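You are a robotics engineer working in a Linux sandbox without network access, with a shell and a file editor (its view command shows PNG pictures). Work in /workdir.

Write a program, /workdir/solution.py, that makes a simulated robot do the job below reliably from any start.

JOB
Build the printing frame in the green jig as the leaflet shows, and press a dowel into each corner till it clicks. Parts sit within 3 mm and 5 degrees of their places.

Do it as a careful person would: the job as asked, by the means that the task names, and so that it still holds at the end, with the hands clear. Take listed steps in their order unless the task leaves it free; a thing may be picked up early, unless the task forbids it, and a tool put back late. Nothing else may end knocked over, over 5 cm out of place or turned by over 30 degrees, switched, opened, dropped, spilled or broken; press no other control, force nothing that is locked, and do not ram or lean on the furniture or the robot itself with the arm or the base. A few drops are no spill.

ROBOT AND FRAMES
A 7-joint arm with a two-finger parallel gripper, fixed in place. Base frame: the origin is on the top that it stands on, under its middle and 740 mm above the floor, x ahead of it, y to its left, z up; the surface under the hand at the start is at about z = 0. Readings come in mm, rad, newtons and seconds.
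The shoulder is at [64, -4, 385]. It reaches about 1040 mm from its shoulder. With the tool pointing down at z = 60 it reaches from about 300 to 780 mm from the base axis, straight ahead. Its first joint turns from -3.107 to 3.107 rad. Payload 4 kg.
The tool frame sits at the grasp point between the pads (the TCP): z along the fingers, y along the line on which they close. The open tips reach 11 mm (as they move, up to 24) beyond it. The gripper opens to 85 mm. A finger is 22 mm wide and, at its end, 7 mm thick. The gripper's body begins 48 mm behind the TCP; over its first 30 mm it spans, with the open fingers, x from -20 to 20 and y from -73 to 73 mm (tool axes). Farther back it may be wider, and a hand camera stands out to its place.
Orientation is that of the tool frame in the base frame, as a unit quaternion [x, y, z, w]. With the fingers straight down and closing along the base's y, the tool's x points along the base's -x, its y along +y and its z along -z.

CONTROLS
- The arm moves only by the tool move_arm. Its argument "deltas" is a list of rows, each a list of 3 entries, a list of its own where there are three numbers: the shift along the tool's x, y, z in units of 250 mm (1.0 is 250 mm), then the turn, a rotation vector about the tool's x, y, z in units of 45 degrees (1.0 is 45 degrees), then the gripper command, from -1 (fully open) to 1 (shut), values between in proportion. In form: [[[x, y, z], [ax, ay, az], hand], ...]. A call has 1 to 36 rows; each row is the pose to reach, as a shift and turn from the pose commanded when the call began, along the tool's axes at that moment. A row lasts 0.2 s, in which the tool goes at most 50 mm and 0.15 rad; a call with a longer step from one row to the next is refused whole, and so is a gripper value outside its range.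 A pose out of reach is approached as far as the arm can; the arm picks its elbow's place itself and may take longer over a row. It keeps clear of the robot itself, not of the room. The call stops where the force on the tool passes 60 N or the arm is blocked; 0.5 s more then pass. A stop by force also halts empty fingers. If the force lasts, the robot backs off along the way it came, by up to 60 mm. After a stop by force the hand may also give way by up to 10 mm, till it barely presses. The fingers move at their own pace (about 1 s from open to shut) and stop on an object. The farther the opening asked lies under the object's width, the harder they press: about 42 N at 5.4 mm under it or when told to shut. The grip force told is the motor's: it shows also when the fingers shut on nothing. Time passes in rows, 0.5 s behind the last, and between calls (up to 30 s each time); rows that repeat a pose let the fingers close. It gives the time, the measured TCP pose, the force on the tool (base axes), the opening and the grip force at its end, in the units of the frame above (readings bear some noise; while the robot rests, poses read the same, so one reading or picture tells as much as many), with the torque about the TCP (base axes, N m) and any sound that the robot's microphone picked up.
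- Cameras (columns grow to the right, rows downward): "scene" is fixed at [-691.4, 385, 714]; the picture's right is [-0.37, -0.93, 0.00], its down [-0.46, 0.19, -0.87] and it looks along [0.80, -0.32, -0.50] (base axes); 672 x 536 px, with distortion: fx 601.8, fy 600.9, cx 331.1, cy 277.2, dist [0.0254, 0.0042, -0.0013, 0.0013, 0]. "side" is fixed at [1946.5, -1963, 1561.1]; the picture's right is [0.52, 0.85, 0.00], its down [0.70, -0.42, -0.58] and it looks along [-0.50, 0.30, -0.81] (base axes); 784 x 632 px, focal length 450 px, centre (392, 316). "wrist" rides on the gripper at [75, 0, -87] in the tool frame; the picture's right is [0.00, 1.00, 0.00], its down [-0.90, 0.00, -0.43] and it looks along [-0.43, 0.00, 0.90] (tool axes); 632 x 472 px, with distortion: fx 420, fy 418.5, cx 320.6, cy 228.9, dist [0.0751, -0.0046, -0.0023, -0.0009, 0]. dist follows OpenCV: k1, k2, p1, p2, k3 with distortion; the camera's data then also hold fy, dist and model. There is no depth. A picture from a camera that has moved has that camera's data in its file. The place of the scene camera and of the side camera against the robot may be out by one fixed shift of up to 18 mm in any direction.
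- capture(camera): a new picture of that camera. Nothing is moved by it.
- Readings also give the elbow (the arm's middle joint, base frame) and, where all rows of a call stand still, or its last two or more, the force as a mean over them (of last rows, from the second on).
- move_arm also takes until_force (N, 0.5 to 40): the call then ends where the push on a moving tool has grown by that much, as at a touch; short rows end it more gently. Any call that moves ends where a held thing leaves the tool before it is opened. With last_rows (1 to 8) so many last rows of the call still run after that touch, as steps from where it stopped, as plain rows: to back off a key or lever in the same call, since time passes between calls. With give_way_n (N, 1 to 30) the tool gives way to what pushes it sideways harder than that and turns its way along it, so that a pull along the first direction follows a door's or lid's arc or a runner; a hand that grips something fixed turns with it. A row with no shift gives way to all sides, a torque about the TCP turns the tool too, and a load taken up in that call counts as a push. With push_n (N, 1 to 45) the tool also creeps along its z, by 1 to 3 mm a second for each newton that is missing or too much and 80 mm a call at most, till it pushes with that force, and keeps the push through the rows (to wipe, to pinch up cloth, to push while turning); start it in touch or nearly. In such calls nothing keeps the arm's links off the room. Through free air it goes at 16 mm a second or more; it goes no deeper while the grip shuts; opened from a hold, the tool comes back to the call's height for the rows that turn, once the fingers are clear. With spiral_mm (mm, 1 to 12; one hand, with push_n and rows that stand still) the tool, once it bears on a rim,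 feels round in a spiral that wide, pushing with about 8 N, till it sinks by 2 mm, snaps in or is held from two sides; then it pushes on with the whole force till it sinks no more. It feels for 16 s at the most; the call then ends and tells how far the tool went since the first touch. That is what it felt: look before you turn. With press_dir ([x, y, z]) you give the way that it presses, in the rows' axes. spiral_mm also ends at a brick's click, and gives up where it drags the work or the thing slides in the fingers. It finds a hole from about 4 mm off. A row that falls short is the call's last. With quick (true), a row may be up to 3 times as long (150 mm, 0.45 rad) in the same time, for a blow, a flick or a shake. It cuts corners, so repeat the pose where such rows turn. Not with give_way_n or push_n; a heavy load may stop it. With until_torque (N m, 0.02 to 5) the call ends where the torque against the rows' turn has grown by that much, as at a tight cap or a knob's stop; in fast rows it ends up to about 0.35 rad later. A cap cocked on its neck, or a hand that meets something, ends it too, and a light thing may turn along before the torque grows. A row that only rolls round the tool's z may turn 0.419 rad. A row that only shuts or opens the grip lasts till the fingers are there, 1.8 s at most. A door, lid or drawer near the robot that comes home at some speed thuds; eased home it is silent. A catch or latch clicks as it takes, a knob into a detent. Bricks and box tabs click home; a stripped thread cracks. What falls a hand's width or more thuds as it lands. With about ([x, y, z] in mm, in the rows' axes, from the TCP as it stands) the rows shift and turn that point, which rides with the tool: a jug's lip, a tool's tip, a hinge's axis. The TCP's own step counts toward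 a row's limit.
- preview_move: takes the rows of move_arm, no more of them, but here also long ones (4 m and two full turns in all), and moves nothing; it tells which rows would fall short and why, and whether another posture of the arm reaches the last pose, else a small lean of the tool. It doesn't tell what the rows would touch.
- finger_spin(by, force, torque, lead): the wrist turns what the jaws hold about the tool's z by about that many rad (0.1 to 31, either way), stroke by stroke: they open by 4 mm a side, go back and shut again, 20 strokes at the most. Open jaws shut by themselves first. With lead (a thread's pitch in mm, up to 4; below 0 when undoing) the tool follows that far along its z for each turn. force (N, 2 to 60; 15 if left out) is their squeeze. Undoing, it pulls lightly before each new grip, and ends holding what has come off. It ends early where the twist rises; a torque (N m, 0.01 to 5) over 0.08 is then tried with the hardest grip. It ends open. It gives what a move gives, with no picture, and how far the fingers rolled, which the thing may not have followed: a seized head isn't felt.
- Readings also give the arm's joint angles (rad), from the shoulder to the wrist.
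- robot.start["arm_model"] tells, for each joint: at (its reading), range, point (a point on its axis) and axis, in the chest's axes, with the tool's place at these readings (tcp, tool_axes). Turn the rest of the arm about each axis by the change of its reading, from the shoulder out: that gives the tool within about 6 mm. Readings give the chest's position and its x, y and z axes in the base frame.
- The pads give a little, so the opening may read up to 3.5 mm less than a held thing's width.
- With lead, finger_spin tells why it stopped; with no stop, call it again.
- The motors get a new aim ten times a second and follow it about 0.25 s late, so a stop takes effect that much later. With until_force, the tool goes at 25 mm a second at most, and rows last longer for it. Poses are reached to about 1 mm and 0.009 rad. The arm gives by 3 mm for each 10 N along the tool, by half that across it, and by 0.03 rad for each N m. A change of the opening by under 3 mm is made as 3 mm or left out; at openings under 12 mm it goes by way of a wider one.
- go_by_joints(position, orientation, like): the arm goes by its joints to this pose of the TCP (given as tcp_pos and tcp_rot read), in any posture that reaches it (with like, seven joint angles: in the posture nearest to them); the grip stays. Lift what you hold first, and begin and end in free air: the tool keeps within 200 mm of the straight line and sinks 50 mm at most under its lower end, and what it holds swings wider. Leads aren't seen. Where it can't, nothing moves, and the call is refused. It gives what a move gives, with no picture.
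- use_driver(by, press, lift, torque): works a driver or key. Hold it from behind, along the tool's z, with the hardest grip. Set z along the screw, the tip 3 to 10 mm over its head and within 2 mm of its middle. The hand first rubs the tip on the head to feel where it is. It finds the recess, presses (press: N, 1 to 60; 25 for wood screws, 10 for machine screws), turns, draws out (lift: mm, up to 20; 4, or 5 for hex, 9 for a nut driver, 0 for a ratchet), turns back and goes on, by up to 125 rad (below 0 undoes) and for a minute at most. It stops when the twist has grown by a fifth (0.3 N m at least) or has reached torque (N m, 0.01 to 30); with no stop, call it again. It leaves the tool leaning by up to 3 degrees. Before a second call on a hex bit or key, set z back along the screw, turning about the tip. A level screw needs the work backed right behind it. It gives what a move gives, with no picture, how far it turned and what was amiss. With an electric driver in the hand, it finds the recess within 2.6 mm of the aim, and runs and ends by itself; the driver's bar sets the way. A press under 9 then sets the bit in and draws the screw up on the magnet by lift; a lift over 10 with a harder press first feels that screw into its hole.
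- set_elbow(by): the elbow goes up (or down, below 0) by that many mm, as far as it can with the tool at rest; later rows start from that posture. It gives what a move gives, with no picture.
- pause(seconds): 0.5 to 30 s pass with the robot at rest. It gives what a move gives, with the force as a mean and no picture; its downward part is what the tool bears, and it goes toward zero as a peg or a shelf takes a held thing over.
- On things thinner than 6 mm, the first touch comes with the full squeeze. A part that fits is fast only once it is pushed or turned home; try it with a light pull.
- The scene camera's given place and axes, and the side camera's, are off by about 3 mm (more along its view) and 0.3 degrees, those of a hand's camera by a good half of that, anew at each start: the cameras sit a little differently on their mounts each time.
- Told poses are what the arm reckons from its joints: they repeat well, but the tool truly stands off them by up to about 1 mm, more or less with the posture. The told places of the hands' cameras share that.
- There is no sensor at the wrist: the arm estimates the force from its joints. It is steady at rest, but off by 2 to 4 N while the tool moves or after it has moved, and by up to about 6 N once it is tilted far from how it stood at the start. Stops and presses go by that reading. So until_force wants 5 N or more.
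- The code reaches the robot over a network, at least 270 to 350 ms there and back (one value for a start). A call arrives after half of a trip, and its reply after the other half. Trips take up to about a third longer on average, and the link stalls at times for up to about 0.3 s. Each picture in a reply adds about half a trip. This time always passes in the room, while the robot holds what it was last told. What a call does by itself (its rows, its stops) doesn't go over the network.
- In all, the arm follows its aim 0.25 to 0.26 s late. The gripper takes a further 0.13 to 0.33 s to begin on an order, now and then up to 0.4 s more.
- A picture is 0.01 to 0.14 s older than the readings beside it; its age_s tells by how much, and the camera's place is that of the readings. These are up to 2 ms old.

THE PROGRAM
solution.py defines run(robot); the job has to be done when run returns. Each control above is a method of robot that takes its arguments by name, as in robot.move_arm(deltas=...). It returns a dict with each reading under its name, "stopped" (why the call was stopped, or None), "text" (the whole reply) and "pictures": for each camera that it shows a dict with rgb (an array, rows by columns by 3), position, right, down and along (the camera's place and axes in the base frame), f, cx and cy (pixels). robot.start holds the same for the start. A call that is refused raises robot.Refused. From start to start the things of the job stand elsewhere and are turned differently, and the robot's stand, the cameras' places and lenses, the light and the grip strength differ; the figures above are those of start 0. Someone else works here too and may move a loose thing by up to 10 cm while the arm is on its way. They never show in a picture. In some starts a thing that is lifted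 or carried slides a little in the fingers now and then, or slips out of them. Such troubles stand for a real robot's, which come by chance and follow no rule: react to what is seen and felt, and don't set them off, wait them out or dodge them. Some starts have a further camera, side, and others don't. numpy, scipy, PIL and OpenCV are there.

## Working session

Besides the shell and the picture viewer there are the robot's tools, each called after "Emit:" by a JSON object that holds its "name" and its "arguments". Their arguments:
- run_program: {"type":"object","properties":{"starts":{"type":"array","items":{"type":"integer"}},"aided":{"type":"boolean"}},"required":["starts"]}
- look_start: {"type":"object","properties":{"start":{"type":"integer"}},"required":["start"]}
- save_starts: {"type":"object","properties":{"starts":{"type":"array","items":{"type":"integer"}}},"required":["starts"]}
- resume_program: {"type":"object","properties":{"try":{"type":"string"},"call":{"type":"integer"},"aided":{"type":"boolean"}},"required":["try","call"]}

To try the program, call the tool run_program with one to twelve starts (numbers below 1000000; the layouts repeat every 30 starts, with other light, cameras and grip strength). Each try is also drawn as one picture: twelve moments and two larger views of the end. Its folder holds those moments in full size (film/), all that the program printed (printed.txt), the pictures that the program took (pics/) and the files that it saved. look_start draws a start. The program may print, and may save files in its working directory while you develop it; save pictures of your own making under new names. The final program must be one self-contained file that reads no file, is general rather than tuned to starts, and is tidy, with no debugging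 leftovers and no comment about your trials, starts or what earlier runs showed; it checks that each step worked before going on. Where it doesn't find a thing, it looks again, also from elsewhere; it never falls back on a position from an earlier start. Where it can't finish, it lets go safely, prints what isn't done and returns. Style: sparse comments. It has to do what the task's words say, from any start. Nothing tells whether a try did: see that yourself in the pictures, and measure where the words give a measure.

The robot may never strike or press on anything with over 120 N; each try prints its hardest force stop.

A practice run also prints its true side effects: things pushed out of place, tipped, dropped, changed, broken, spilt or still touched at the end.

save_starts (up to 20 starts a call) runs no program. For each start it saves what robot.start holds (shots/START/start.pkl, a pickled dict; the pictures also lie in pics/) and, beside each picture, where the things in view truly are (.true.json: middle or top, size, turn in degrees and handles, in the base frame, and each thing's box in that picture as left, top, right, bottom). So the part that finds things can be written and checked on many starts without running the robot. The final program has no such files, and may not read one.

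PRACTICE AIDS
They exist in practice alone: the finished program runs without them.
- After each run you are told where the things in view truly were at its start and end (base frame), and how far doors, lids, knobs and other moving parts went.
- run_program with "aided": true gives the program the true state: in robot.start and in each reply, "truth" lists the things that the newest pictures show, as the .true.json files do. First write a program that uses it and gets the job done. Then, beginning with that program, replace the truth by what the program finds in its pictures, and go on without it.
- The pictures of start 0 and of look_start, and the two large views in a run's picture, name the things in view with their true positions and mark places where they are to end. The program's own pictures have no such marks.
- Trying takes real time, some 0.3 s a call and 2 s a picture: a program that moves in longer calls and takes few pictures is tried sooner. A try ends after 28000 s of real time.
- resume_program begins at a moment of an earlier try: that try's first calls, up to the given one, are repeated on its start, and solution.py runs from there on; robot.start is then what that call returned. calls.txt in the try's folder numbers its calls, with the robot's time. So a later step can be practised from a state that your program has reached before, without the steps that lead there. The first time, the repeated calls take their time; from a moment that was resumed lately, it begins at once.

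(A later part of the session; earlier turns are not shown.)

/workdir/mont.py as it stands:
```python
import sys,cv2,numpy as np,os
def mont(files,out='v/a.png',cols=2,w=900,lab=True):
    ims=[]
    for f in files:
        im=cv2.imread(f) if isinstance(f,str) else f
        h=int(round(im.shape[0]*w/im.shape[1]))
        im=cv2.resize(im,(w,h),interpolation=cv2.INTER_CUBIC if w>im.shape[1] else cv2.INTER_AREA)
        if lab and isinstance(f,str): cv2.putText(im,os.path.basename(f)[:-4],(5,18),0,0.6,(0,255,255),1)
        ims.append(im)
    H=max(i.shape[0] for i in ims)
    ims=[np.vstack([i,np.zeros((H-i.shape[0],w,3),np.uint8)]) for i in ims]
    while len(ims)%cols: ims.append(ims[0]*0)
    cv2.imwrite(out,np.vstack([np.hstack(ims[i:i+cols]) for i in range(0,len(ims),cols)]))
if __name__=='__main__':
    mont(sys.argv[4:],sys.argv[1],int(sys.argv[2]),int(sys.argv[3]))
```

```bash
cd /workdir; wc -l src/*.py; cat L.sh G.sh pic.sh; ls
```

```text
   107 src/00_head.py
   200 src/10_parts.py
    83 src/20_kin.py
   178 src/25_plan.py
   117 src/30_arm.py
   119 src/40_view.py
   128 src/45_fit.py
   348 src/50_find.py
   240 src/60_look.py
   198 src/70_hands.py
   151 src/75_bars.py
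   321 src/80_dowels.py
   171 src/90_main.py
  2361 total
#!/bin/bash
# usage: L.sh run start [tail] [a]   (a: with arm lines)
F='sift|VIEW|^   \.'; [ -n "$4" ] && F='sift|VIEW'
grep -v -E "$F" runs/$(printf %03d $1)_start$2/log.txt | sed -e "s/{'stopped in row.*//" -e 's/stopped in row/row/' -e 's/the force on the tool changed.*/TOUCH/' -e 's/np.float64//g' -e 's/array//g' -e 's/  */ /g' -e 's/\[ /[/g' -e 's/ \]/]/g' | cut -c1-170 | uniq | tail -n ${3:-40}
#!/bin/bash
# usage: G.sh run start regex
grep -n -E "$3" runs/$(printf %03d $1)_start$2/log.txt | sed -e "s/{'stopped in row.*//" -e 's/stopped in row/row/' -e 's/the force on the tool changed.*/TOUCH/' -e "s/{'stops so far[^}]*}//" -e 's/np.float64//g' -e 's/array//g' -e 's/  */ /g' -e 's/\[ /[/g' -e 's/ \]/]/g' | cut -c1-${W:-150}
#!/bin/bash
# usage: pic.sh run start cols width view...
R=runs/$(printf %03d $1)_start$2; F=($(ls $R/pics/*wrist.png | sort -t/ -k4 -n)); c=$3; w=$4; shift 4
python3 mont.py v/a.png $c $w $(for i in "$@"; do echo ${F[$i]}; done)
G.sh
L.sh
dev.py
e1.py
e2.py
ed.py
exp_common.py
lay.py
lib.py
main_bars.py
main_dev.py
main_full.py
mont.py
o1.txt
o2.txt
pic.sh
pics
px.npz
runs
shots
solution.py
src
src_014
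start0
t1.py
t10.py
t11.py
t12.py
t13.py
t14.py
t2.py
t3.py
t4.py
t5.py
t6.py
t7.py
t8.py
t9.py
truth.json
v
```

```bash
cd /workdir; cat src/00_head.py src/10_parts.py src/20_kin.py src/25_plan.py src/30_arm.py
```

```text
"""Builds the printing frame in the jig: two long bars, two short bars, four dowels.

Lengths are in mm and angles in rad. A pose is a 4 x 4 matrix in the base frame.
"""
import copy
from contextlib import suppress
from functools import lru_cache

import cv2
import numpy as np
from scipy import ndimage
from scipy.spatial.transform import Rotation

UP = np.array([0.0, 0.0, 1.0])
DEG = np.pi / 180


class Trouble(Exception):
    """A step did not work out."""


# ---------------------------------------------------------------- geometry

def norm(v):
    return np.linalg.norm(v, axis=-1)


def unit(v):
    v = np.asarray(v, float)
    return v / np.maximum(norm(v), 1e-12)[..., None]


def wrap(a, period=2 * np.pi):
    return (a + period / 2) % period - period / 2


def pose(p=(0, 0, 0), R=np.eye(3)):
    T = np.eye(4)
    T[:3, :3], T[:3, 3] = R, p
    return T


def shift(x=0.0, y=0.0, z=0.0):
    return pose((x, y, z))


def turn(x=0.0, y=0.0, z=0.0):
    return pose(R=Rotation.from_rotvec([x, y, z]).as_matrix())


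def flat(x, y, z, yaw):
    return shift(x, y, z) @ turn(z=yaw)


def inv(T):
    return pose(-T[:3, :3].T @ T[:3, 3], T[:3, :3].T)


def apply(T, points):
    return np.asarray(points, float) @ T[:3, :3].T + T[:3, 3]


def rotvec(T):
    return Rotation.from_matrix(T[:3, :3]).as_rotvec()


def heading(T):
    return np.arctan2(T[1, 0], T[0, 0])


def levelled(T):
    return flat(T[0, 3], T[1, 3], 0, heading(T))


def raised(T, dz):
    return shift(z=dz) @ T


def blend(A, B, t):
    R = A[:3, :3] @ Rotation.from_rotvec(t * rotvec(inv(A) @ B)).as_matrix()
    return pose((1 - t) * A[:3, 3] + t * B[:3, 3], R)


def grid(*axes):
    return np.stack(np.meshgrid(*axes, indexing="ij"), -1).reshape(-1, len(axes))


def span(a, b, step):
    return np.linspace(a, b, max(2, int(np.ceil(abs(b - a) / step)) + 1))


def ramp(x, zero, one):
    return np.clip((x - zero) / (one - zero), 0, 1)


def box_distance(points, centre, half):
    d = np.abs(points - centre) - half
    return norm(np.maximum(d, 0)) + np.minimum(d.max(-1), 0)


def rod(a, b, radius, step):
    t = span(0, 1, step / max(norm(np.subtract(b, a)), 1e-6))[:, None]
    return np.c_[(1 - t) * a + t * np.array(b, float), np.full(len(t), radius)]


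DOWNWARD = turn(x=np.pi)


# ---------------------------------------------------------------- parts

DECK, STOP_TOP = 21.0, 31.0
BAR_WIDTH, BAR_HEIGHT, LAP = 28.0, 24.0, 28.5
HOLE_RADIUS = 5.15
BAR_LEVEL = 32.9
FRAME_TOP = BAR_LEVEL + BAR_HEIGHT / 2
DOWEL_LENGTH, DOWEL_RADIUS = 34.0, 5.0
DOWEL_TOP = 57.5
BOARD = 6.0
LEAFLET_SLOPE = 55 * DEG

# Weights of red, green and blue that make a material stand out from what lies beside it.
GREEN, RED, PALE, WOOD, BRIGHT = (-2, 2, 0), (1, -0.2, 0), (1.2, 0, -0.4), (1.5, 0, -1.5), (0.3, 0.4, 0.3)
PINK = (3, -3.6, 0.3)


class Box:
    """A box with rounded edges, for collisions and lines of sight."""

    def __init__(self, T, half, radius=0.0):
        self.T, self.half, self.radius = T, np.array(half, float), radius

    def moved(self, T):
        return Box(T @ self.T, self.half, self.radius)

    def distance(self, points):
        return box_distance((points - self.T[:3, 3]) @ self.T[:3, :3], 0, self.half) - self.radius

    def hides(self, eye, points):
        R, half = self.T[:3, :3], self.half + 0.8 * self.radius - 0.2
        origin, ray = (eye - self.T[:3, 3]) @ R, (points - eye) @ R + 1e-9
        a, b = (-half - origin) / ray, (half - origin) / ray
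        near, far = np.minimum(a, b).max(-1), np.maximum(a, b).min(-1)
        return (near < far) & (near < 1) & (far > 0)


def block(x, y, z):
    low, high = np.sort(np.array([x, y, z], float), 1).T
    return Box(pose((low + high) / 2), (high - low) / 2)


class Shape:
    """A part in its own frame: its boxes, and points along the edges of its faces."""

    def __init__(self, *boxes):
        self.boxes = list(boxes)
        self.edges = np.zeros((0, 5, 3))
        self.outline, self.worth = np.zeros(0, bool), np.zeros(0)

    def add(self, points, face, flank, signal, outline=False):
        along = unit(np.cross(face, flank))
        rows = np.stack(np.broadcast_arrays(points, along, face, flank, np.array(signal, float)), 1)
        self.edges = np.r_[self.edges, rows]
        self.outline = np.r_[self.outline, np.full(len(rows), outline)]
        self.worth = np.r_[self.worth, np.ones(len(rows))]

    def line(self, a, b, face, flank, signal, step):
        length = norm(np.subtract(b, a))
        t = (span(2, length - 2, step) / length)[:, None]
        self.add((1 - t) * a + t * np.array(b, float), np.array(face, float), np.array(flank, float), signal)

    def rim(self, corners, z, signal, step):
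        """The edges of a top face, with its corners given counter-clockwise."""
        corners = np.c_[corners, np.full(len(corners), z)]
        for a, b in zip(corners, np.roll(corners, -1, 0)):
            self.line(a, b, UP, unit(np.cross(b - a, UP)), signal, step)

    def hole(self, x, y, z, radius):
        ring = circle(20)
        self.add((x, y, z) + radius * ring, UP, -ring, PALE)


def circle(n, phase=0.0):
    a = (np.arange(n) + phase) * 2 * np.pi / n
    return np.c_[np.cos(a), np.sin(a), np.zeros(n)]


def rectangle(x, y):
    (a, b), (c, d) = sorted(x), sorted(y)
    return np.array([(a, c), (b, c), (b, d), (a, d)], float)


def jig_shape():
    shape = Shape(block((-175, 175), (-125, 125), (0, DECK - 1)), block((-170, 170), (-120, 120), (0, DECK)))
    shape.rim(rectangle((-175, 175), (-125, 125)), DECK - 1, GREEN, 8)
    angle = np.array([(158, 108), (129, 108), (129, 101), (151, 101), (151, 79), (158, 79)]) - 0.2
    for u, v in grid([-1, 1], [-1, 1]):
        inner = (80 * u, 100 * u), (63.2 * v, 71.2 * v)
        shape.rim((angle * (u, v))[::u * v], STOP_TOP, RED, 2.5)
        shape.rim(rectangle(*inner), 29, RED, 2.5)
        for x, y in (inner, ((129 * u, 158 * u), (101 * v, 108 * v)), ((151 * u, 158 * u), (79 * v, 108 * v))):
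            shape.boxes.append(block(x, y, (DECK, STOP_TOP)))
    return shape


def bar_shape(length, laps_up):
    end, side, top = length / 2, BAR_WIDTH / 2, BAR_HEIGHT / 2
    shoulder, full = end - LAP, top if not laps_up else -top
    shape = Shape(block((-end, end), (-side, side), (0, full)), block((-shoulder, shoulder), (-side, side), (0, -full)))
    shape.length, shape.hole_at = length, end - side
    shape.name = "long bar" if laps_up else "short bar"
    shape.spheres = np.concatenate([rod((-x + 6, y, z), (x - 6, y, z), 6, 12) for y in (-8, 8)
                                    for x, z in ((end, full / 2), (shoulder, -full / 2))])
    reach = shoulder if laps_up else end
    shape.rim(rectangle((-reach, reach), (-side, side)), top, PALE, 3.5)
    for s in (-1, 1):
        shape.hole(s * shape.hole_at, 0, 0 if laps_up else top, HOLE_RADIUS)
        if laps_up:
            shape.line((s * end, -side, 0), (s * end, side, 0), UP, (s, 0, 0), PALE, 3.5)
            for y in (-side, side):
                shape.line((s * shoulder, y, 0), (s * end, y, 0), UP, (0, np.sign(y), 0), PALE, 3.5)
    shape.worth[np.abs(shape.edges[:, 3, 0]) > 0.01] = 2.5
    return shape


def dowel_shape():
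    end, r, chamfer = DOWEL_LENGTH / 2, DOWEL_RADIUS, 1.0
    shape = Shape(Box(np.eye(4), (0, 0, end - 4), r))
    shape.name, shape.length = "dowel", DOWEL_LENGTH
    shape.spheres = rod((r - end) * UP, (end - r) * UP, r, 5)
    ring, left, right = circle(24), circle(24, -0.5), circle(24, 0.5)
    for z in span(2 - end, end - 2, 2):
        shape.add(r * ring + z * UP, left, right, PINK, True)
        shape.add(r * ring + z * UP, right, left, PINK, True)
    for s in (-1, 1):
        axis = np.tile(s * UP, (24, 1))
        bevel = unit(ring + axis)
        for points, a, b in (((r - chamfer) * ring + end * axis, axis, bevel),
                             (r * ring + (end - chamfer) * axis, bevel, ring)):
            shape.add(points, a, b, PINK, True)
            shape.add(points, b, a, PINK, True)
    return shape


def rack_shape():
    """The rack, with the board that it stands on."""
    shape = Shape(block((-25, 155), (-115, 115), (0, BOARD)), block((-14, 14), (-95, 95), (BOARD, 18)))
    shape.rim(rectangle((-25, 155), (-115, 115)), BOARD, WOOD, 8)
    shape.rim(rectangle((-14, 14), (-95, 95)), 18, WOOD, 5)
    for y in (-75, -25, 25, 75):
        shape.hole(0, y, 18, 5.5)
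    return shape


def leaflet_shape():
    shape = Shape(block((-210, 210), (-157, 157), (-162, 0)))
    shape.rim(rectangle((-210, 210), (-157, 157)), 0, BRIGHT, 12)
    return shape


JIG, RACK, LEAFLET, DOWEL = jig_shape(), rack_shape(), leaflet_shape(), dowel_shape()
LONG, SHORT = bar_shape(300, True), bar_shape(200, False)


class Part:
    def __init__(self, shape, T, views=()):
        self.shape, self.T, self.views = shape, T, list(views)

    def moved(self, T):
        return Part(self.shape, T @ self.T)

    @property
    def at(self):
        return self.T[:3, 3]

    @property
    def boxes(self):
        return [box.moved(self.T) for box in self.shape.boxes]

    @property
    def core(self):
        """Points along the middle of a bar or dowel."""
        along = span(-0.4, 0.4, 0.1)[:, None] * self.shape.length
        if self.shape is DOWEL:
            return apply(self.T, along * UP)
        return apply(self.T, np.r_[along * (1, 0, 0) + 4 * UP, along * (1, 0, 0) - 4 * UP])


def joined(parts):
    """One shape made of several parts."""
    shape = Shape(*[box for part in parts for box in part.boxes])
    for part in parts:
        edges = part.shape.edges.copy()
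        edges[:, :4] = edges[:, :4] @ part.T[:3, :3].T
        edges[:, 0] += part.at
        shape.edges = np.r_[shape.edges, edges]
        shape.outline, shape.worth = np.r_[shape.outline, part.shape.outline], np.r_[shape.worth, part.shape.worth]
    return shape


# The places of the parts in the jig's frame, in the leaflet's order.
SLOTS = ([Part(LONG, shift(0, v, BAR_LEVEL)) for v in (-86, 86)]
         + [Part(SHORT, flat(u, 0, BAR_LEVEL, np.pi / 2)) for u in (-136, 136)]
         + [Part(DOWEL, shift(u, v, DOWEL_TOP - DOWEL_LENGTH / 2)) for u, v in grid([-136, 136], [-86, 86])])


def slots_for(shape):
    return [slot for slot in SLOTS if slot.shape is shape]

# ---------------------------------------------------------------- kinematics

class Kinematics:
    """The arm as a chain of screw axes, taken at its upright zero posture."""

    def __init__(self, start):
        model = start["arm_model"]
        self.low, self.high = np.array(model["range"], float).T
        T = pose(start["chest position"], np.array(start["chest axes"], float).T)
        axes, points = [], []
        for axis, point, at in zip(model["axis"], model["point"], model["at"]):
            axes.append(T[:3, :3] @ unit(axis))
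            points.append(apply(T, point))
            T = T @ pose(point) @ turn(*(-at * unit(axis))) @ inv(pose(point))
        self.axes, self.points = np.array(axes), np.array(points)
        tool = Rotation.from_matrix(np.array(model["tool_axes"], float).T).as_matrix()
        self.tool = T @ pose(model["tcp"], tool)
        self.skews = np.array([np.cross(np.eye(3), a) for a in self.axes])
        heights = self.points[:, 2]
        self.shoulder = np.r_[self.points[0, :2], heights[1]]
        self.upper, self.fore = heights[3] - heights[1], heights[5] - heights[3]
        self.hand = self.tool[2, 3] - heights[5]

    def forward(self, q):
        """Tool poses, joint points and joint axes for rows of joint angles."""
        q = np.atleast_2d(q)
        R, t = np.tile(np.eye(3), (len(q), 1, 1)), np.zeros((len(q), 3))
        points, axes = [], []
        for K, point, axis, a in zip(self.skews, self.points, self.axes, q.T[:, :, None, None]):
            points.append(R @ point + t)
            axes.append(R @ axis)
            R = R @ (np.eye(3) + np.sin(a) * K + (1 - np.cos(a)) * (K @ K))
            t = points[-1] - R @ point
        T = np.tile(np.eye(4), (len(q), 1, 1))
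        T[:, :3, :3], T[:, :3, 3] = R, t
        return T @ self.tool, np.stack(points, 1), np.stack(axes, 1)

    def settle(self, q, goal, rounds=6):
        """Least joint change that brings each row of q to the goal; also whether it got there."""
        q = np.array(np.atleast_2d(q), float)
        for k in range(rounds + 1):
            T, points, axes = self.forward(q)
            spin = Rotation.from_matrix(goal[:3, :3] @ T[:, :3, :3].transpose(0, 2, 1)).as_rotvec()
            error = np.c_[goal[:3, 3] - T[:, :3, 3], 300 * spin]
            if k == rounds or norm(error).max() < 0.05:
                return q, norm(error) < 0.5
            J = np.concatenate([np.cross(axes, T[:, None, :3, 3] - points), 300 * axes], 2)
            gram = J.transpose(0, 2, 1) @ J + 9 * np.eye(6)
            q += np.clip((J @ np.linalg.solve(gram, error[..., None]))[..., 0], -0.3, 0.3)

    def slack(self, q):
        """Room to the nearest joint limit."""
        return np.minimum(q - self.low, self.high - q).min(-1)

    def postures(self, goal, swivels=np.arange(-75, 76, 15) * DEG):
        """Elbow-up postures that reach the goal."""
        line = goal[:3, 3] - self.hand * goal[:3, 2] - self.shoulder
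        d = norm(line)
        bend = (d * d - self.upper ** 2 - self.fore ** 2) / (2 * self.upper * self.fore)
        if not np.cos(self.high[3]) < bend < np.cos(0.25):
            return np.zeros((0, 7))
        line /= d
        top = unit(UP - line * line[2])
        out = np.outer(np.cos(swivels), top) + np.outer(np.sin(swivels), np.cross(line, top))
        along = (self.upper ** 2 + d * d - self.fore ** 2) / (2 * d)
        elbow = along * line + np.sqrt(self.upper ** 2 - along ** 2) * out
        q = np.zeros((len(swivels), 7))
        q[:, 0] = np.arctan2(elbow[:, 1], elbow[:, 0])
        q[:, 1] = np.arccos(elbow[:, 2] / self.upper)
        back = np.cos(q[:, 0] - np.arctan2(line[1], line[0])) < -0.3
        q[back, 0], q[back, 1] = wrap(q[back, 0] + np.pi), -q[back, 1]
        fore = Rotation.from_euler("ZY", q[:, :2]).inv().apply(d * line - elbow)
        q[:, 2], q[:, 3] = -np.arctan2(fore[:, 1], fore[:, 0]), np.arccos(bend)
        arm = Rotation.from_euler("ZY", q[:, :2]) * Rotation.from_euler("ZY", q[:, 2:4] * [-1, 1])
        W = arm.inv().as_matrix() @ goal[:3, :3] @ self.tool[:3, :3].T
        q[:, 4] = -np.arctan2(W[:, 1, 2], W[:, 0, 2])
        q[:, 5] = np.arccos(np.clip(W[:, 2, 2], -1, 1))
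        q[:, 6] = -np.arctan2(W[:, 2, 1], -W[:, 2, 0])
        flipped = q * [1, 1, 1, 1, 1, -1, 1] + [0, 0, 0, 0, np.pi, 0, np.pi]
        q, there = self.settle(wrap(np.r_[q, flipped]), goal)
        return q[there & (self.slack(q) > 0.03)]


# ---------------------------------------------------------------- collisions and routes

PLATE = block((-90, 123), (-128, 221), (73, 103))
COLUMN = Box(shift(60, 0, 250), (0, 0, 150), 50)
STAND = [PLATE, block((-70, 130), (-95, 95), (0, 75)), Box(shift(-59, 169, 500), (0, 0, 400), 29),
         Box(shift(-57, 169, 105), (40, 40, 8), 6), block((-90, 30), (115, 215), (790, 910))]
ARM_FLOOR, HAND_FLOOR = 60.0, 36.0


def tip_reach(opening):
    return np.interp(opening, [0, 14, 20, 30, 40, 60, 85], [24.2, 24.5, 24.4, 23.7, 22.4, 18.9, 11.0])


@lru_cache(maxsize=64)
def hand_spheres(opening, fine=False):
    """Rows of x, y, z, radius in the tool frame; with fine, the fingers are traced closely."""
    y, tip = opening / 2, tip_reach(opening)
    if fine:
        pad = grid(span(-11, 11, 3.7), [y, y + 7.3], tip - np.array([0, 3, 6, 10, 14, 19, 25, 31]))
        back = grid([-8, 0, 8], [y + 13.5], tip - np.array([8, 14, 22, 30]))
        finger = [np.c_[np.r_[pad, back], np.zeros(len(pad) + len(back))]]
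    else:
        finger = [rod((0, y + 4, tip - 8), (0, y + 6, tip - 30), 14, 12)]
    finger += [rod((x, y + 7, tip - 46), (x, 14, -70), 9, 12) for x in (-11, 11)]
    finger += [rod((0, y + 24, tip - 48), (0, 57, -72 - opening / 6), 12, 12)]
    finger += [rod((60, 12, -150), (60, 32, -150), 22, 20), rod((-42, 9, -98), (-42, 9, -108), 22, 20)]
    finger = np.concatenate(finger)
    body = [rod((0, 0, -105), (0, 0, -250), 41, 25), rod((0, -25, -72), (0, 25, -72), 24, 25),
            rod((82, -6, -99), (82, 6, -99), 20, 20)]
    return np.concatenate([finger, finger * [1, -1, 1, 1]] + body)


def placed(spheres, T):
    return np.c_[apply(T, spheres[:, :3]), spheres[:, 3]]


def load_spheres(held):
    return placed(held.shape.spheres, held.T) if held else np.zeros((0, 4))


def swept(spheres, poses):
    poses = np.asarray(poses)
    moved = np.tile(spheres, (len(poses), 1, 1))
    moved[..., :3] = spheres[:, :3] @ poses[:, :3, :3].transpose(0, 2, 1) + poses[:, None, :3, 3]
    return moved


def clearance(spheres, boxes, floor=0.0):
    """Least distance from each set of spheres to the boxes and the floor."""
    points, radii = spheres[..., :3], spheres[..., 3]
    distance = points[..., 2] - floor
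    low, high = points.reshape(-1, 3).min(0), points.reshape(-1, 3).max(0)
    for box in boxes:
        if box_distance(box.T[:3, 3], (low + high) / 2, (high - low) / 2) < norm(box.half) + box.radius + 90:
            distance = np.minimum(distance, box.distance(points))
    return (distance - radii).min(-1)


class Planner:
    """Finds postures and joint routes that keep the arm, the hand and its load clear."""

    def __init__(self, kinematics):
        self.kin = kinematics
        self.room, self.things = [], []
        self.random = np.random.default_rng(0)

    def fixed(self):
        return STAND + [COLUMN] + self.room

    def arm_gap(self, points):
        def link(a, b, steps, radii):
            t = np.array(steps)[:, None]
            centres = (1 - t) * points[:, None, a] + t * points[:, None, b]
            return np.concatenate([centres, np.tile(np.array(radii)[:, None], (len(points), 1, 1))], -1)
        upper = link(1, 3, np.linspace(0.2, 1, 9), [52] * 7 + [60, 66])
        fore = link(3, 5, np.linspace(0.15, 1, 8), [58, 50, 46, 44, 44, 46, 52, 58])
        return np.minimum(clearance(upper, STAND + self.room, ARM_FLOOR),
                          clearance(fore, self.fixed(), ARM_FLOOR))

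    def gap(self, q, load):
        T, points, _ = self.kin.forward(q)
        return np.minimum(self.arm_gap(points), clearance(swept(load, T), self.fixed() + self.things, HAND_FLOOR))

    def follow(self, poses, q=None):
        """First and last postures of the ways to trace all the poses, with their costs, best first."""
        first = self.kin.postures(poses[0]) if q is None else np.atleast_2d(q)
        q, cost, alive = first, np.zeros(len(first)), np.arange(len(first))
        for T in poses:
            if not len(alive):
                break
            before = q
            q, there = self.kin.settle(q, T)
            slack, gap = self.kin.slack(q), self.arm_gap(self.kin.forward(q)[1])
            good = there & (slack > 0.05) & (gap > 14) & (q[:, 3] > 0.3) & (np.abs(q - before).max(1) < 0.7)
            strain = (0.5 * np.abs(q[:, 2]) + 6 * np.maximum(0, 0.3 - slack) + np.maximum(0, 50 - gap) / 15
                      + 6 * np.maximum(0, 0.4 - np.abs(q[:, 5])) + 4 * np.maximum(0, 0.7 - q[:, 3]))
            q, alive, cost = q[good], alive[good], np.maximum(cost, strain)[good]
        order = np.argsort(cost)
        return first[alive][order], q[order], cost[order]

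    def passable(self, a, b, load, margin):
        n = int(np.abs(b - a).sum() / 0.035) + 2
        t = np.linspace(0, 1, n)[:, None]
        q = a + t * (b - a)
        if n > 16 and self.gap(q[4:-4:6], load).min() < min(margin):
            return False
        sweep = np.abs(b - a).sum()
        need = np.minimum(margin[1], np.minimum(margin[0] + 40 * sweep * t[:, 0], margin[2] + 40 * sweep * (1 - t[:, 0])))
        return bool((self.gap(q, load) >= need).all())

    def level_path(self, start, goal, rise):
        """Waypoints on the straight joint move, shifted so that the tool keeps its height or rises by so much."""
        t = np.linspace(0, 1, 2 + int(np.abs(goal - start).max() / 0.9 + (rise > 0)))[:, None]
        path = start + t * (goal - start)
        T = self.kin.forward(path)[0]
        for k in range(1, len(path) - 1):
            T[k, 2, 3] = (1 - t[k, 0]) * T[0, 2, 3] + t[k, 0] * T[-1, 2, 3] + rise
            q, there = self.kin.settle(path[k], T[k])
            if there[0] and self.kin.slack(q[0]) > 0.05:
                path[k] = q[0]
        return list(path)

    def route(self, start, goal, load, margin=22.0):
        """Joint waypoints from start to goal, or None."""
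        def free(a, b):
            ends = np.minimum(self.gap(np.array([a, b]), load) - 1, margin)
            return self.passable(a, b, load, (ends[0], margin, ends[1]))

        for rise in (0, 25, 60, 120, 200):
            path = self.level_path(start, goal, rise)
            if all(free(a, b) for a, b in zip(path, path[1:])):
                return path[1:]
        nodes, parents, sides = [start, goal], [None, None], [0, 1]
        low, high = np.minimum(start, goal), np.maximum(start, goal)
        for k in range(500):
            spread = np.array([0.3, 0.3, 0.5, 0.3, 0.3, 0.3, 0.3]) * min(0.4 + k / 40, 3)
            t = self.random.choice([0, 1, self.random.random(), self.random.random()])
            q = start + t * (goal - start) + self.random.normal(size=7) * spread
            if k % 3 == 2:
                q = self.random.uniform(low - spread, high + spread)
            q[1] -= self.random.uniform(0, 0.5)
            q = np.clip(q, self.kin.low + 0.15, self.kin.high - 0.15)
            if self.gap(q, load)[0] < margin + 5:
                continue
            links = []
            for side in (0, 1):
                near = sorted((i for i in range(len(nodes)) if sides[i] == side), key=lambda i: norm(nodes[i] - q))
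                links.append(next((i for i in near[:2] if free(nodes[i], q)), None))
            if None not in links:
                halves = [[], []]
                for half, i in zip(halves, links):
                    while i is not None:
                        half.append(nodes[i])
                        i = parents[i]
                return self.tighten(halves[0][::-1] + [q] + halves[1], free)[1:]
            for side, i in enumerate(links):
                if i is not None:
                    nodes.append(q), parents.append(i), sides.append(side)
        return None

    @staticmethod
    def tighten(path, free):
        for _ in range(3):
            i = 1
            while i < len(path) - 1:
                before, after = path[i - 1], path[i + 1]
                if free(before, after):
                    del path[i]
                    continue
                for joints in ([0, 1, 2, 3, 4, 5, 6], [4, 5, 6], [0, 2]):
                    q = path[i].copy()
                    q[joints] += 0.4 * ((before + after) / 2 - q)[joints]
                    if free(before, q) and free(q, after):
                        path[i] = q
                i += 1
        return path


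# ---------------------------------------------------------------- arm

class Arm:
    """Absolute moves on top of the robot's relative ones."""

    def __init__(self, robot):
        self.robot = robot
        self.kin = Kinematics(robot.start)
        self.planner = Planner(self.kin)
        self.held, self.clicked = None, False
        self.note(robot.start)
        self.opening = min(self.width, 85.0)
        self.aim = self.T.copy()

    def note(self, reply):
        self.reply = reply
        self.T = pose(reply["tcp_pos"], Rotation.from_quat(reply["tcp_rot"]).as_matrix())
        self.q = np.array(reply["joint angles"], float)
        self.width, self.force = reply["width"], np.array(reply["wrist_force"], float)
        self.stopped = reply["stopped"]
        log("   .", reply["clock"], self.T[:3, 3], self.T[:3, 2], "F", self.force, "w", self.width, (self.stopped or "")[:70], extras(reply))
        self.clicked |= any(sound in str(reply.get("heard")) for sound in ("snap", "click"))
        if self.stopped:
            self.aim = self.T.copy()
        if self.held and "left the tool" in (self.stopped or ""):
            raise Trouble("the " + self.held.shape.name + " slipped out of the fingers")

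    def spheres(self):
        return np.r_[hand_spheres(self.width), load_spheres(self.held)]

    def rows(self, poses, **options):
        start = self.aim
        steps = [inv(start) @ T for T in poses]
        hand = float(np.clip(1 - self.opening / 42.5, -1, 1))
        deltas = [[(D[:3, 3] / 250).tolist(), (rotvec(D) / (np.pi / 4)).tolist(), hand] for D in steps]
        try:
            reply = self.robot.move_arm(deltas=deltas, **options)
        except self.robot.Refused as why:
            raise Trouble("a move was refused") from why
        self.note(reply)
        if self.stopped and "row's line" in self.stopped:
            self.aim = min(trace([start] + poses, 0.2), key=lambda T: norm(T[:3, 3] - self.T[:3, 3])).copy()
        elif not self.stopped:
            self.aim = poses[-1].copy()
        return not self.stopped

    def line(self, goal, step=30.0, dwell=0, **options):
        """Straight move; False where it was stopped."""
        poses = between(self.aim, goal, step) + [goal] * dwell
        return all(self.rows(poses[i:i + 36], **options) for i in range(0, len(poses), 36))

    def path(self, corners, step=30.0):
        poses = trace([self.aim] + list(corners), step)[1:]
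        if not all(self.rows(poses[i:i + 36]) for i in range(0, len(poses), 36)):
            raise Trouble("a move was stopped")

    def touch(self, goal, force, step=5.0):
        """Moves toward the goal until something pushes back; True where something did."""
        direction = unit(goal[:3, 3] - self.aim[:3, 3])
        for _ in range(4):
            before = self.T[:3, 3]
            if self.line(goal, step, until_force=force):
                return False
            if "changed" not in self.stopped or (self.T[:3, 3] - before) @ direction < 1.5:
                return True
            if -self.force @ direction > 0.5 * force + 3:
                return True
        return True

    def wiggle(self, centre, radius):
        """Circles ever wider round a pose that bears down lightly, so that a part which sits on an edge drops in."""
        radii = np.minimum(np.linspace(0.4, 1.2, 24), 1) * radius
        self.rows([pose(side) @ centre for side in radii[:, None] * np.tile(circle(8), (3, 1))] + [centre])

    def grip(self, opening):
        self.opening = opening
        self.rows([self.aim])

    def open(self, opening):
        if abs(self.width - opening) > 1.5:
            self.grip(opening)

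    def go(self, goal, q):
        """Goes by a planned joint route to the posture q at the goal; False where there is no way."""
        route = self.planner.route(self.q, q, self.spheres())
        if route is None:
            return False
        poses = list(self.kin.forward(route)[0][:-1]) + [goal]
        return all(self.swing(self.q, corner, T) for corner, T in zip(route, poses))

    def swing(self, start, q, T):
        """A straight joint move, in parts where it is long or the robot refuses it whole."""
        size = np.abs(q - start).max()
        if size < 1.1:
            try:
                self.note(self.robot.go_by_joints(position=T[:3, 3].tolist(), like=q.tolist(),
                                                  orientation=Rotation.from_matrix(T[:3, :3]).as_quat().tolist()))
            except self.robot.Refused as why:
                log("refused", why, size, q)
                if size < 0.15:
                    return self.line(T) and np.abs(self.q - q).max() < 0.3
            else:
                self.aim = self.T.copy() if self.stopped else T.copy()
                return not self.stopped and np.abs(self.q - q).max() < 0.3
        half = (start + q) / 2
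        return self.swing(start, half, self.kin.forward(half)[0][0]) and self.swing(half, q, T)


def between(A, B, step):
    D = inv(A) @ B
    n = int(max(1, np.ceil(norm(D[:3, 3]) / step), np.ceil(norm(rotvec(D)) / min(0.12, step / 150))))
    return [blend(A, B, i / n) for i in range(1, n + 1)]


def trace(corners, step):
    return corners[:1] + [T for A, B in zip(corners, corners[1:]) for T in between(A, B, step)]
```

```bash
cd /workdir; cat src/40_view.py src/45_fit.py
```

```text
# ---------------------------------------------------------------- pictures

FINGER_ZONE = [block((-11.5, 11.5), (0, 8), (-39, 0.3)), block((-9, 9), (0, 14.5), (-50, -6)),
               block((-21, 21), (-2, 36), (-62, -37))]


def camera_pose(picture):
    axes = np.array([picture["right"], picture["down"], picture["along"]], float).T
    return pose(picture["position"], Rotation.from_matrix(axes).as_matrix())


class Camera:
    """What holds for all wrist pictures: the mount, its error and the colour of the table."""

    def __init__(self, mount):
        self.mount, self.error = mount, np.eye(4)
        self.greys = []

    def grey(self):
        return np.median(self.greys, 0)


class View:
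    """A wrist picture with its camera model."""

    def __init__(self, picture, camera, opening):
        self.camera, self.opening = camera, opening
        self.tool = camera_pose(picture) @ inv(camera.mount)
        self.focal = np.array([picture["f"], picture.get("fy", picture["f"])], float)
        self.centre = np.array([picture["cx"], picture["cy"]], float)
        self.dist = np.array(picture.get("dist", np.zeros(5)), float)
        self.size = np.array(picture["rgb"].shape[1::-1])
        self.raw = cv2.GaussianBlur(np.asarray(picture["rgb"], np.float32), (0, 0), 0.7) + 4
        self.free = self.beside_fingers()
        self.balanced, self.images = None, {}

    def imagined(self, tool, opening=None):
        """What the camera would cover from another pose."""
        view = copy.copy(self)
        view.tool = tool
        if opening is not None:
            view.opening = opening
            view.free = view.beside_fingers()
        return view

    @property
    def rgb(self):
        """Colours scaled so that the table is a middle grey."""
        if self.balanced is None:
            a, b, g = self.camera.grey()
            self.balanced = self.raw * (110 * np.exp([-a - g, -g, b - g])).astype(np.float32)
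        return self.balanced

    def tones(self, blur=0.8):
        """Logarithms of red over green, green over blue, and green over the table's."""
        r, g, b = np.log(cv2.GaussianBlur(self.rgb, (0, 0), blur) / 110).transpose(2, 0, 1)
        return r - g, g - b, g

    def note_grey(self):
        r, g, b = np.log(cv2.blur(self.raw, (5, 5))[::6, ::6]).reshape(-1, 3).T
        uv = grid(*[np.arange(0, n, 6) for n in self.size[::-1]])[:, ::-1]
        radius = norm(self.on_level(uv, 0)[:, :2])
        table = (np.abs(r - g) < 0.11) & (np.abs(g - b - 0.12) < 0.16) & (g > np.median(g) - 0.2) & (radius < 750)
        self.camera.greys += np.c_[r - g, g - b, g][table][::5].tolist()

    @property
    def T(self):
        return self.tool @ self.camera.mount @ self.camera.error

    @property
    def eye(self):
        return self.T[:3, 3]

    def pixels(self, c):
        depth = np.maximum(c[..., 2], 1.0)
        x, y = np.clip(c[..., 0] / depth, -2, 2), np.clip(c[..., 1] / depth, -2, 2)
        k1, k2, p1, p2, k3 = self.dist
        r = np.minimum(x * x + y * y, 2.0)
        gain = 1 + r * (k1 + r * (k2 + r * k3))
        return np.stack([x * gain + 2 * p1 * x * y + p2 * (r + 2 * x * x),
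                         y * gain + p1 * (r + 2 * y * y) + 2 * p2 * x * y], -1) * self.focal + self.centre

    def project(self, points):
        return self.pixels(apply(inv(self.T), points))

    def rays(self, uv):
        K = np.array([[self.focal[0], 0, self.centre[0]], [0, self.focal[1], self.centre[1]], [0, 0, 1]])
        xy = cv2.undistortPoints(np.array(uv, float).reshape(-1, 1, 2), K, self.dist).reshape(-1, 2)
        return unit(np.c_[xy, np.ones(len(xy))] @ self.T[:3, :3].T)

    def on_level(self, uv, z):
        rays = self.rays(uv)
        return self.eye + rays * ((z - self.eye[2]) / np.minimum(rays[:, 2], -0.05))[:, None]

    def beside_fingers(self):
        mask = np.ones(self.size[::-1], np.float32)
        for side in (1, -1):
            for box in FINGER_ZONE:
                corners = apply(box.T, grid(*[(-h, h) for h in box.half]))
                corners = (corners + [0, self.opening / 2, tip_reach(self.opening)]) * [1, side, 1]
                uv = self.project(apply(self.tool, corners))
                cv2.fillConvexPoly(mask, cv2.convexHull(np.round(uv).astype(np.int32)), 0)
        return cv2.erode(mask, np.ones((5, 5), np.uint8))

    def sample(self, image, uv):
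        """Values of an image at pixel places of any shape; zero outside."""
        at = uv.reshape(-1, 2).astype(np.float32)
        n = len(at)
        at = np.r_[at, np.zeros((-n % 256 or 256, 2), np.float32)].reshape(-1, 256, 2)
        values = cv2.remap(image, at, None, cv2.INTER_LINEAR)
        return values.reshape(-1, *image.shape[2:])[:n].reshape(uv.shape[:-1] + image.shape[2:])

    def sees(self, points, boxes=()):
        seen = self.sample(self.free, self.project(points)) > 0.99
        for box in boxes:
            seen &= ~box.hides(self.eye, points)
        return seen


# ---------------------------------------------------------------- fitting shapes to pictures

def twist(x):
    return pose(x[:3]) @ turn(*x[3:6])


class Match:
    """The picture's edges that lie across a shape's visible edge points.

    The boxes in others may hide the shape; against those in alike it may look lighter or darker.
    """

    def __init__(self, view, shape, T, reach, others=(), alike=()):
        self.view = view
        eye = apply(inv(T), view.eye)
        point, _, face, flank, _ = shape.edges.transpose(1, 0, 2)
        sight = unit(eye - point)
        facing, behind = (sight * face).sum(1), (sight * flank).sum(1)
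        index = np.flatnonzero(np.where(shape.outline, (facing > 0) & (behind <= 0), facing > 0.15))
        points = apply(T, point[index] + 0.4 * sight[index])
        index = index[view.sees(points, [box.moved(T) for box in shape.boxes] + list(others))]
        point, along, face, flank, signal = shape.edges[index].transpose(1, 0, 2)
        uv = view.project(apply(T, point))
        tangent = view.project(apply(T, point + 0.5 * along)) - uv
        out = flank - face * (face * flank).sum(1, keepdims=True) + 1e-3 * face
        normal = unit(tangent[:, ::-1] * (1, -1))
        normal *= np.sign(((view.project(apply(T, point + 0.5 * unit(out))) - uv) * normal).sum(1))[:, None]
        scale = view.focal[0] / norm(eye - point)
        width = np.maximum(reach * scale, 2.0)
        offsets = np.arange(-1, 1.01, 0.5 / np.ceil(width.max(initial=2) + 2)) * np.ceil(width.max(initial=2) + 2)
        line = uv[:, None] + offsets[:, None] * normal[:, None]
        side = unit(tangent)[:, None] * np.clip(0.6 * scale, 0.7, 2)[:, None, None]
        colours = sum(view.sample(view.rgb, line + k * side) for k in (-1, 0, 1)) / 3
        clear = ndimage.minimum_filter1d(view.sample(view.free, line), 9, axis=1) > 0.99
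        drop = -2 * ndimage.gaussian_filter1d((colours * signal[:, None]).sum(2), 1.2, axis=1, order=1)
        for box in alike:
            blends = box.hides(view.eye, view.eye + 4 * (apply(T, point) - view.eye))
            drop[blends] = np.abs(drop[blends])
        light = colours.mean((1, 2))[:, None] + 10
        peak = clear & (np.abs(offsets) <= width[:, None]) & (drop > 0.025 * light)
        peak[:, 1:-1] &= (drop[:, 1:-1] >= drop[:, :-2]) & (drop[:, 1:-1] > drop[:, 2:])
        best = (peak * drop * np.exp(-0.7 * (offsets / width[:, None]) ** 2)).argmax(1).clip(1, len(offsets) - 2)
        rows = np.arange(len(best))
        a, b, c = drop[rows, best - 1], drop[rows, best], drop[rows, best + 1]
        found = peak[rows, best]
        offset = offsets[best] + 0.25 * (a - c) / np.minimum(a - 2 * b + c, -1e-6)
        self.expected = index[clear[:, len(offsets) // 2]]
        self.index, self.points, self.normal = index[found], point[found], normal[found]
        self.target = ((uv * normal).sum(1) + offset)[found]
        self.weight = np.clip(b / light[:, 0] / 0.1, 0.3, 1)[found]
        self.scale, self.width = scale[found], width[found]

    def misses(self, T):
        """Pixels by which the shape at T lies outside the edges found."""
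        return (self.view.project(apply(T, self.points)) * self.normal).sum(1) - self.target


def solve(misses, x, loose, weight, tolerance):
    """Robust least squares; x is in units of its prior spread. Also gives the spread that remains."""
    now = misses(x * loose)
    J = np.stack([misses((x + 0.01 * e) * loose) - now for e in np.eye(len(x))], 1) / 0.01
    step = np.zeros(len(x))
    for soften in (3, 2, 1.4, 1, 1, 1):
        w = weight / 0.5 ** 2 / (1 + ((now + J @ step) / (soften * tolerance)) ** 2) ** 2
        H = J.T @ (w[:, None] * J) + np.eye(len(x))
        step = -np.linalg.solve(H, J.T @ (w * now) + x)
    return x + step, np.sqrt(np.diag(np.linalg.inv(H))) * loose


class Fit:
    """Refines a shape's pose on the views. Each but the last may stand off a little, as the arm does."""

    def __init__(self, shape, T, views, loose, others=(), reaches=(6, 4, 2.5, 1.5, 1), alike=()):
        self.shape, self.views = shape, views
        loose = np.r_[loose[:3], np.radians(loose[3:]), np.full(3 * len(views) - 3, 0.8)]
        x = np.zeros(len(loose))

        def poses(x):
            return [pose(offset) @ T @ twist(x) for offset in np.r_[x[6:], 0, 0, 0].reshape(-1, 3)]

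        def misses(x):
            return np.concatenate([m.misses(P) for m, P in zip(self.matches, poses(x))])

        for reach in reaches:
            self.matches = [Match(v, shape, P, reach, others, alike) for v, P in zip(views, poses(x * loose))]
            weight, width, scale = (np.concatenate([getattr(m, name) for m in self.matches])
                                    for name in ("weight", "width", "scale"))
            x, spread = solve(misses, x, loose, weight, 0.4 * width)
        self.poses = poses(x * loose)
        self.T, self.spread = self.poses[-1], np.r_[spread[:3], np.degrees(spread[3:6])]
        hits = [np.abs(m.misses(P)) < np.maximum(0.7, 0.5 * m.scale) for m, P in zip(self.matches, self.poses)]
        self.hits = [m.index[hit] for m, hit in zip(self.matches, hits)]
        self.count = sum(len(hit) for hit in self.hits)
        got = [shape.worth[hit].sum() for hit in self.hits]
        due = [shape.worth[m.expected].sum() for m in self.matches]
        self.share, self.last_share = sum(got) / max(sum(due), 20), got[-1] / max(due[-1], 20)


def refind(shape, T, views, loose, others, good):
    """Fits a shape that has hardly moved; where that is poor, also from some mm to each side."""
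    fits = [Fit(shape, T, views, loose, others, (4, 2.5, 1.5, 1, 0.8))]
    if fits[0].share < good:
        fits += [Fit(shape, pose(4 * side) @ T, views, loose, others, (4, 2.5, 1.5, 1, 0.8)) for side in circle(8)]
    return max(fits, key=lambda fit: fit.share + 0.05 * (fit is fits[0]))


def calibrate(camera, views, jig, boxes):
    """Finds the error of the camera's mount from views of the jig. Gives the jig's pose."""
    loose = np.r_[2, 2, 3, [0.15 * DEG] * 3, 5, 5, 0.15, 0.05 * DEG, 0.05 * DEG, 2 * DEG,
                  np.tile([0.4] * 3 + [0.03 * DEG] * 3, len(views))]
    x = np.zeros(len(loose))

    def poses(x):
        camera.error = twist(x)
        return [jig @ twist(x[6:]) @ twist(off) for off in x[12:].reshape(-1, 6)]

    def misses(x):
        return np.concatenate([m.misses(T) for m, T in zip(matches, poses(x))])

    for reach in (5, 3, 2, 1.2, 0.8):
        matches = [Match(view, JIG, T, reach, boxes) for view, T in zip(views, poses(x * loose))]
        weight, width = (np.concatenate([getattr(m, name) for m in matches]) for name in ("weight", "width"))
        x, _ = solve(misses, x, loose, weight, 0.4 * width)
    camera.error = twist(x * loose)
    log("camera", (x * loose)[:3], np.degrees(x * loose)[3:6])
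    return jig @ twist((x * loose)[6:])
```

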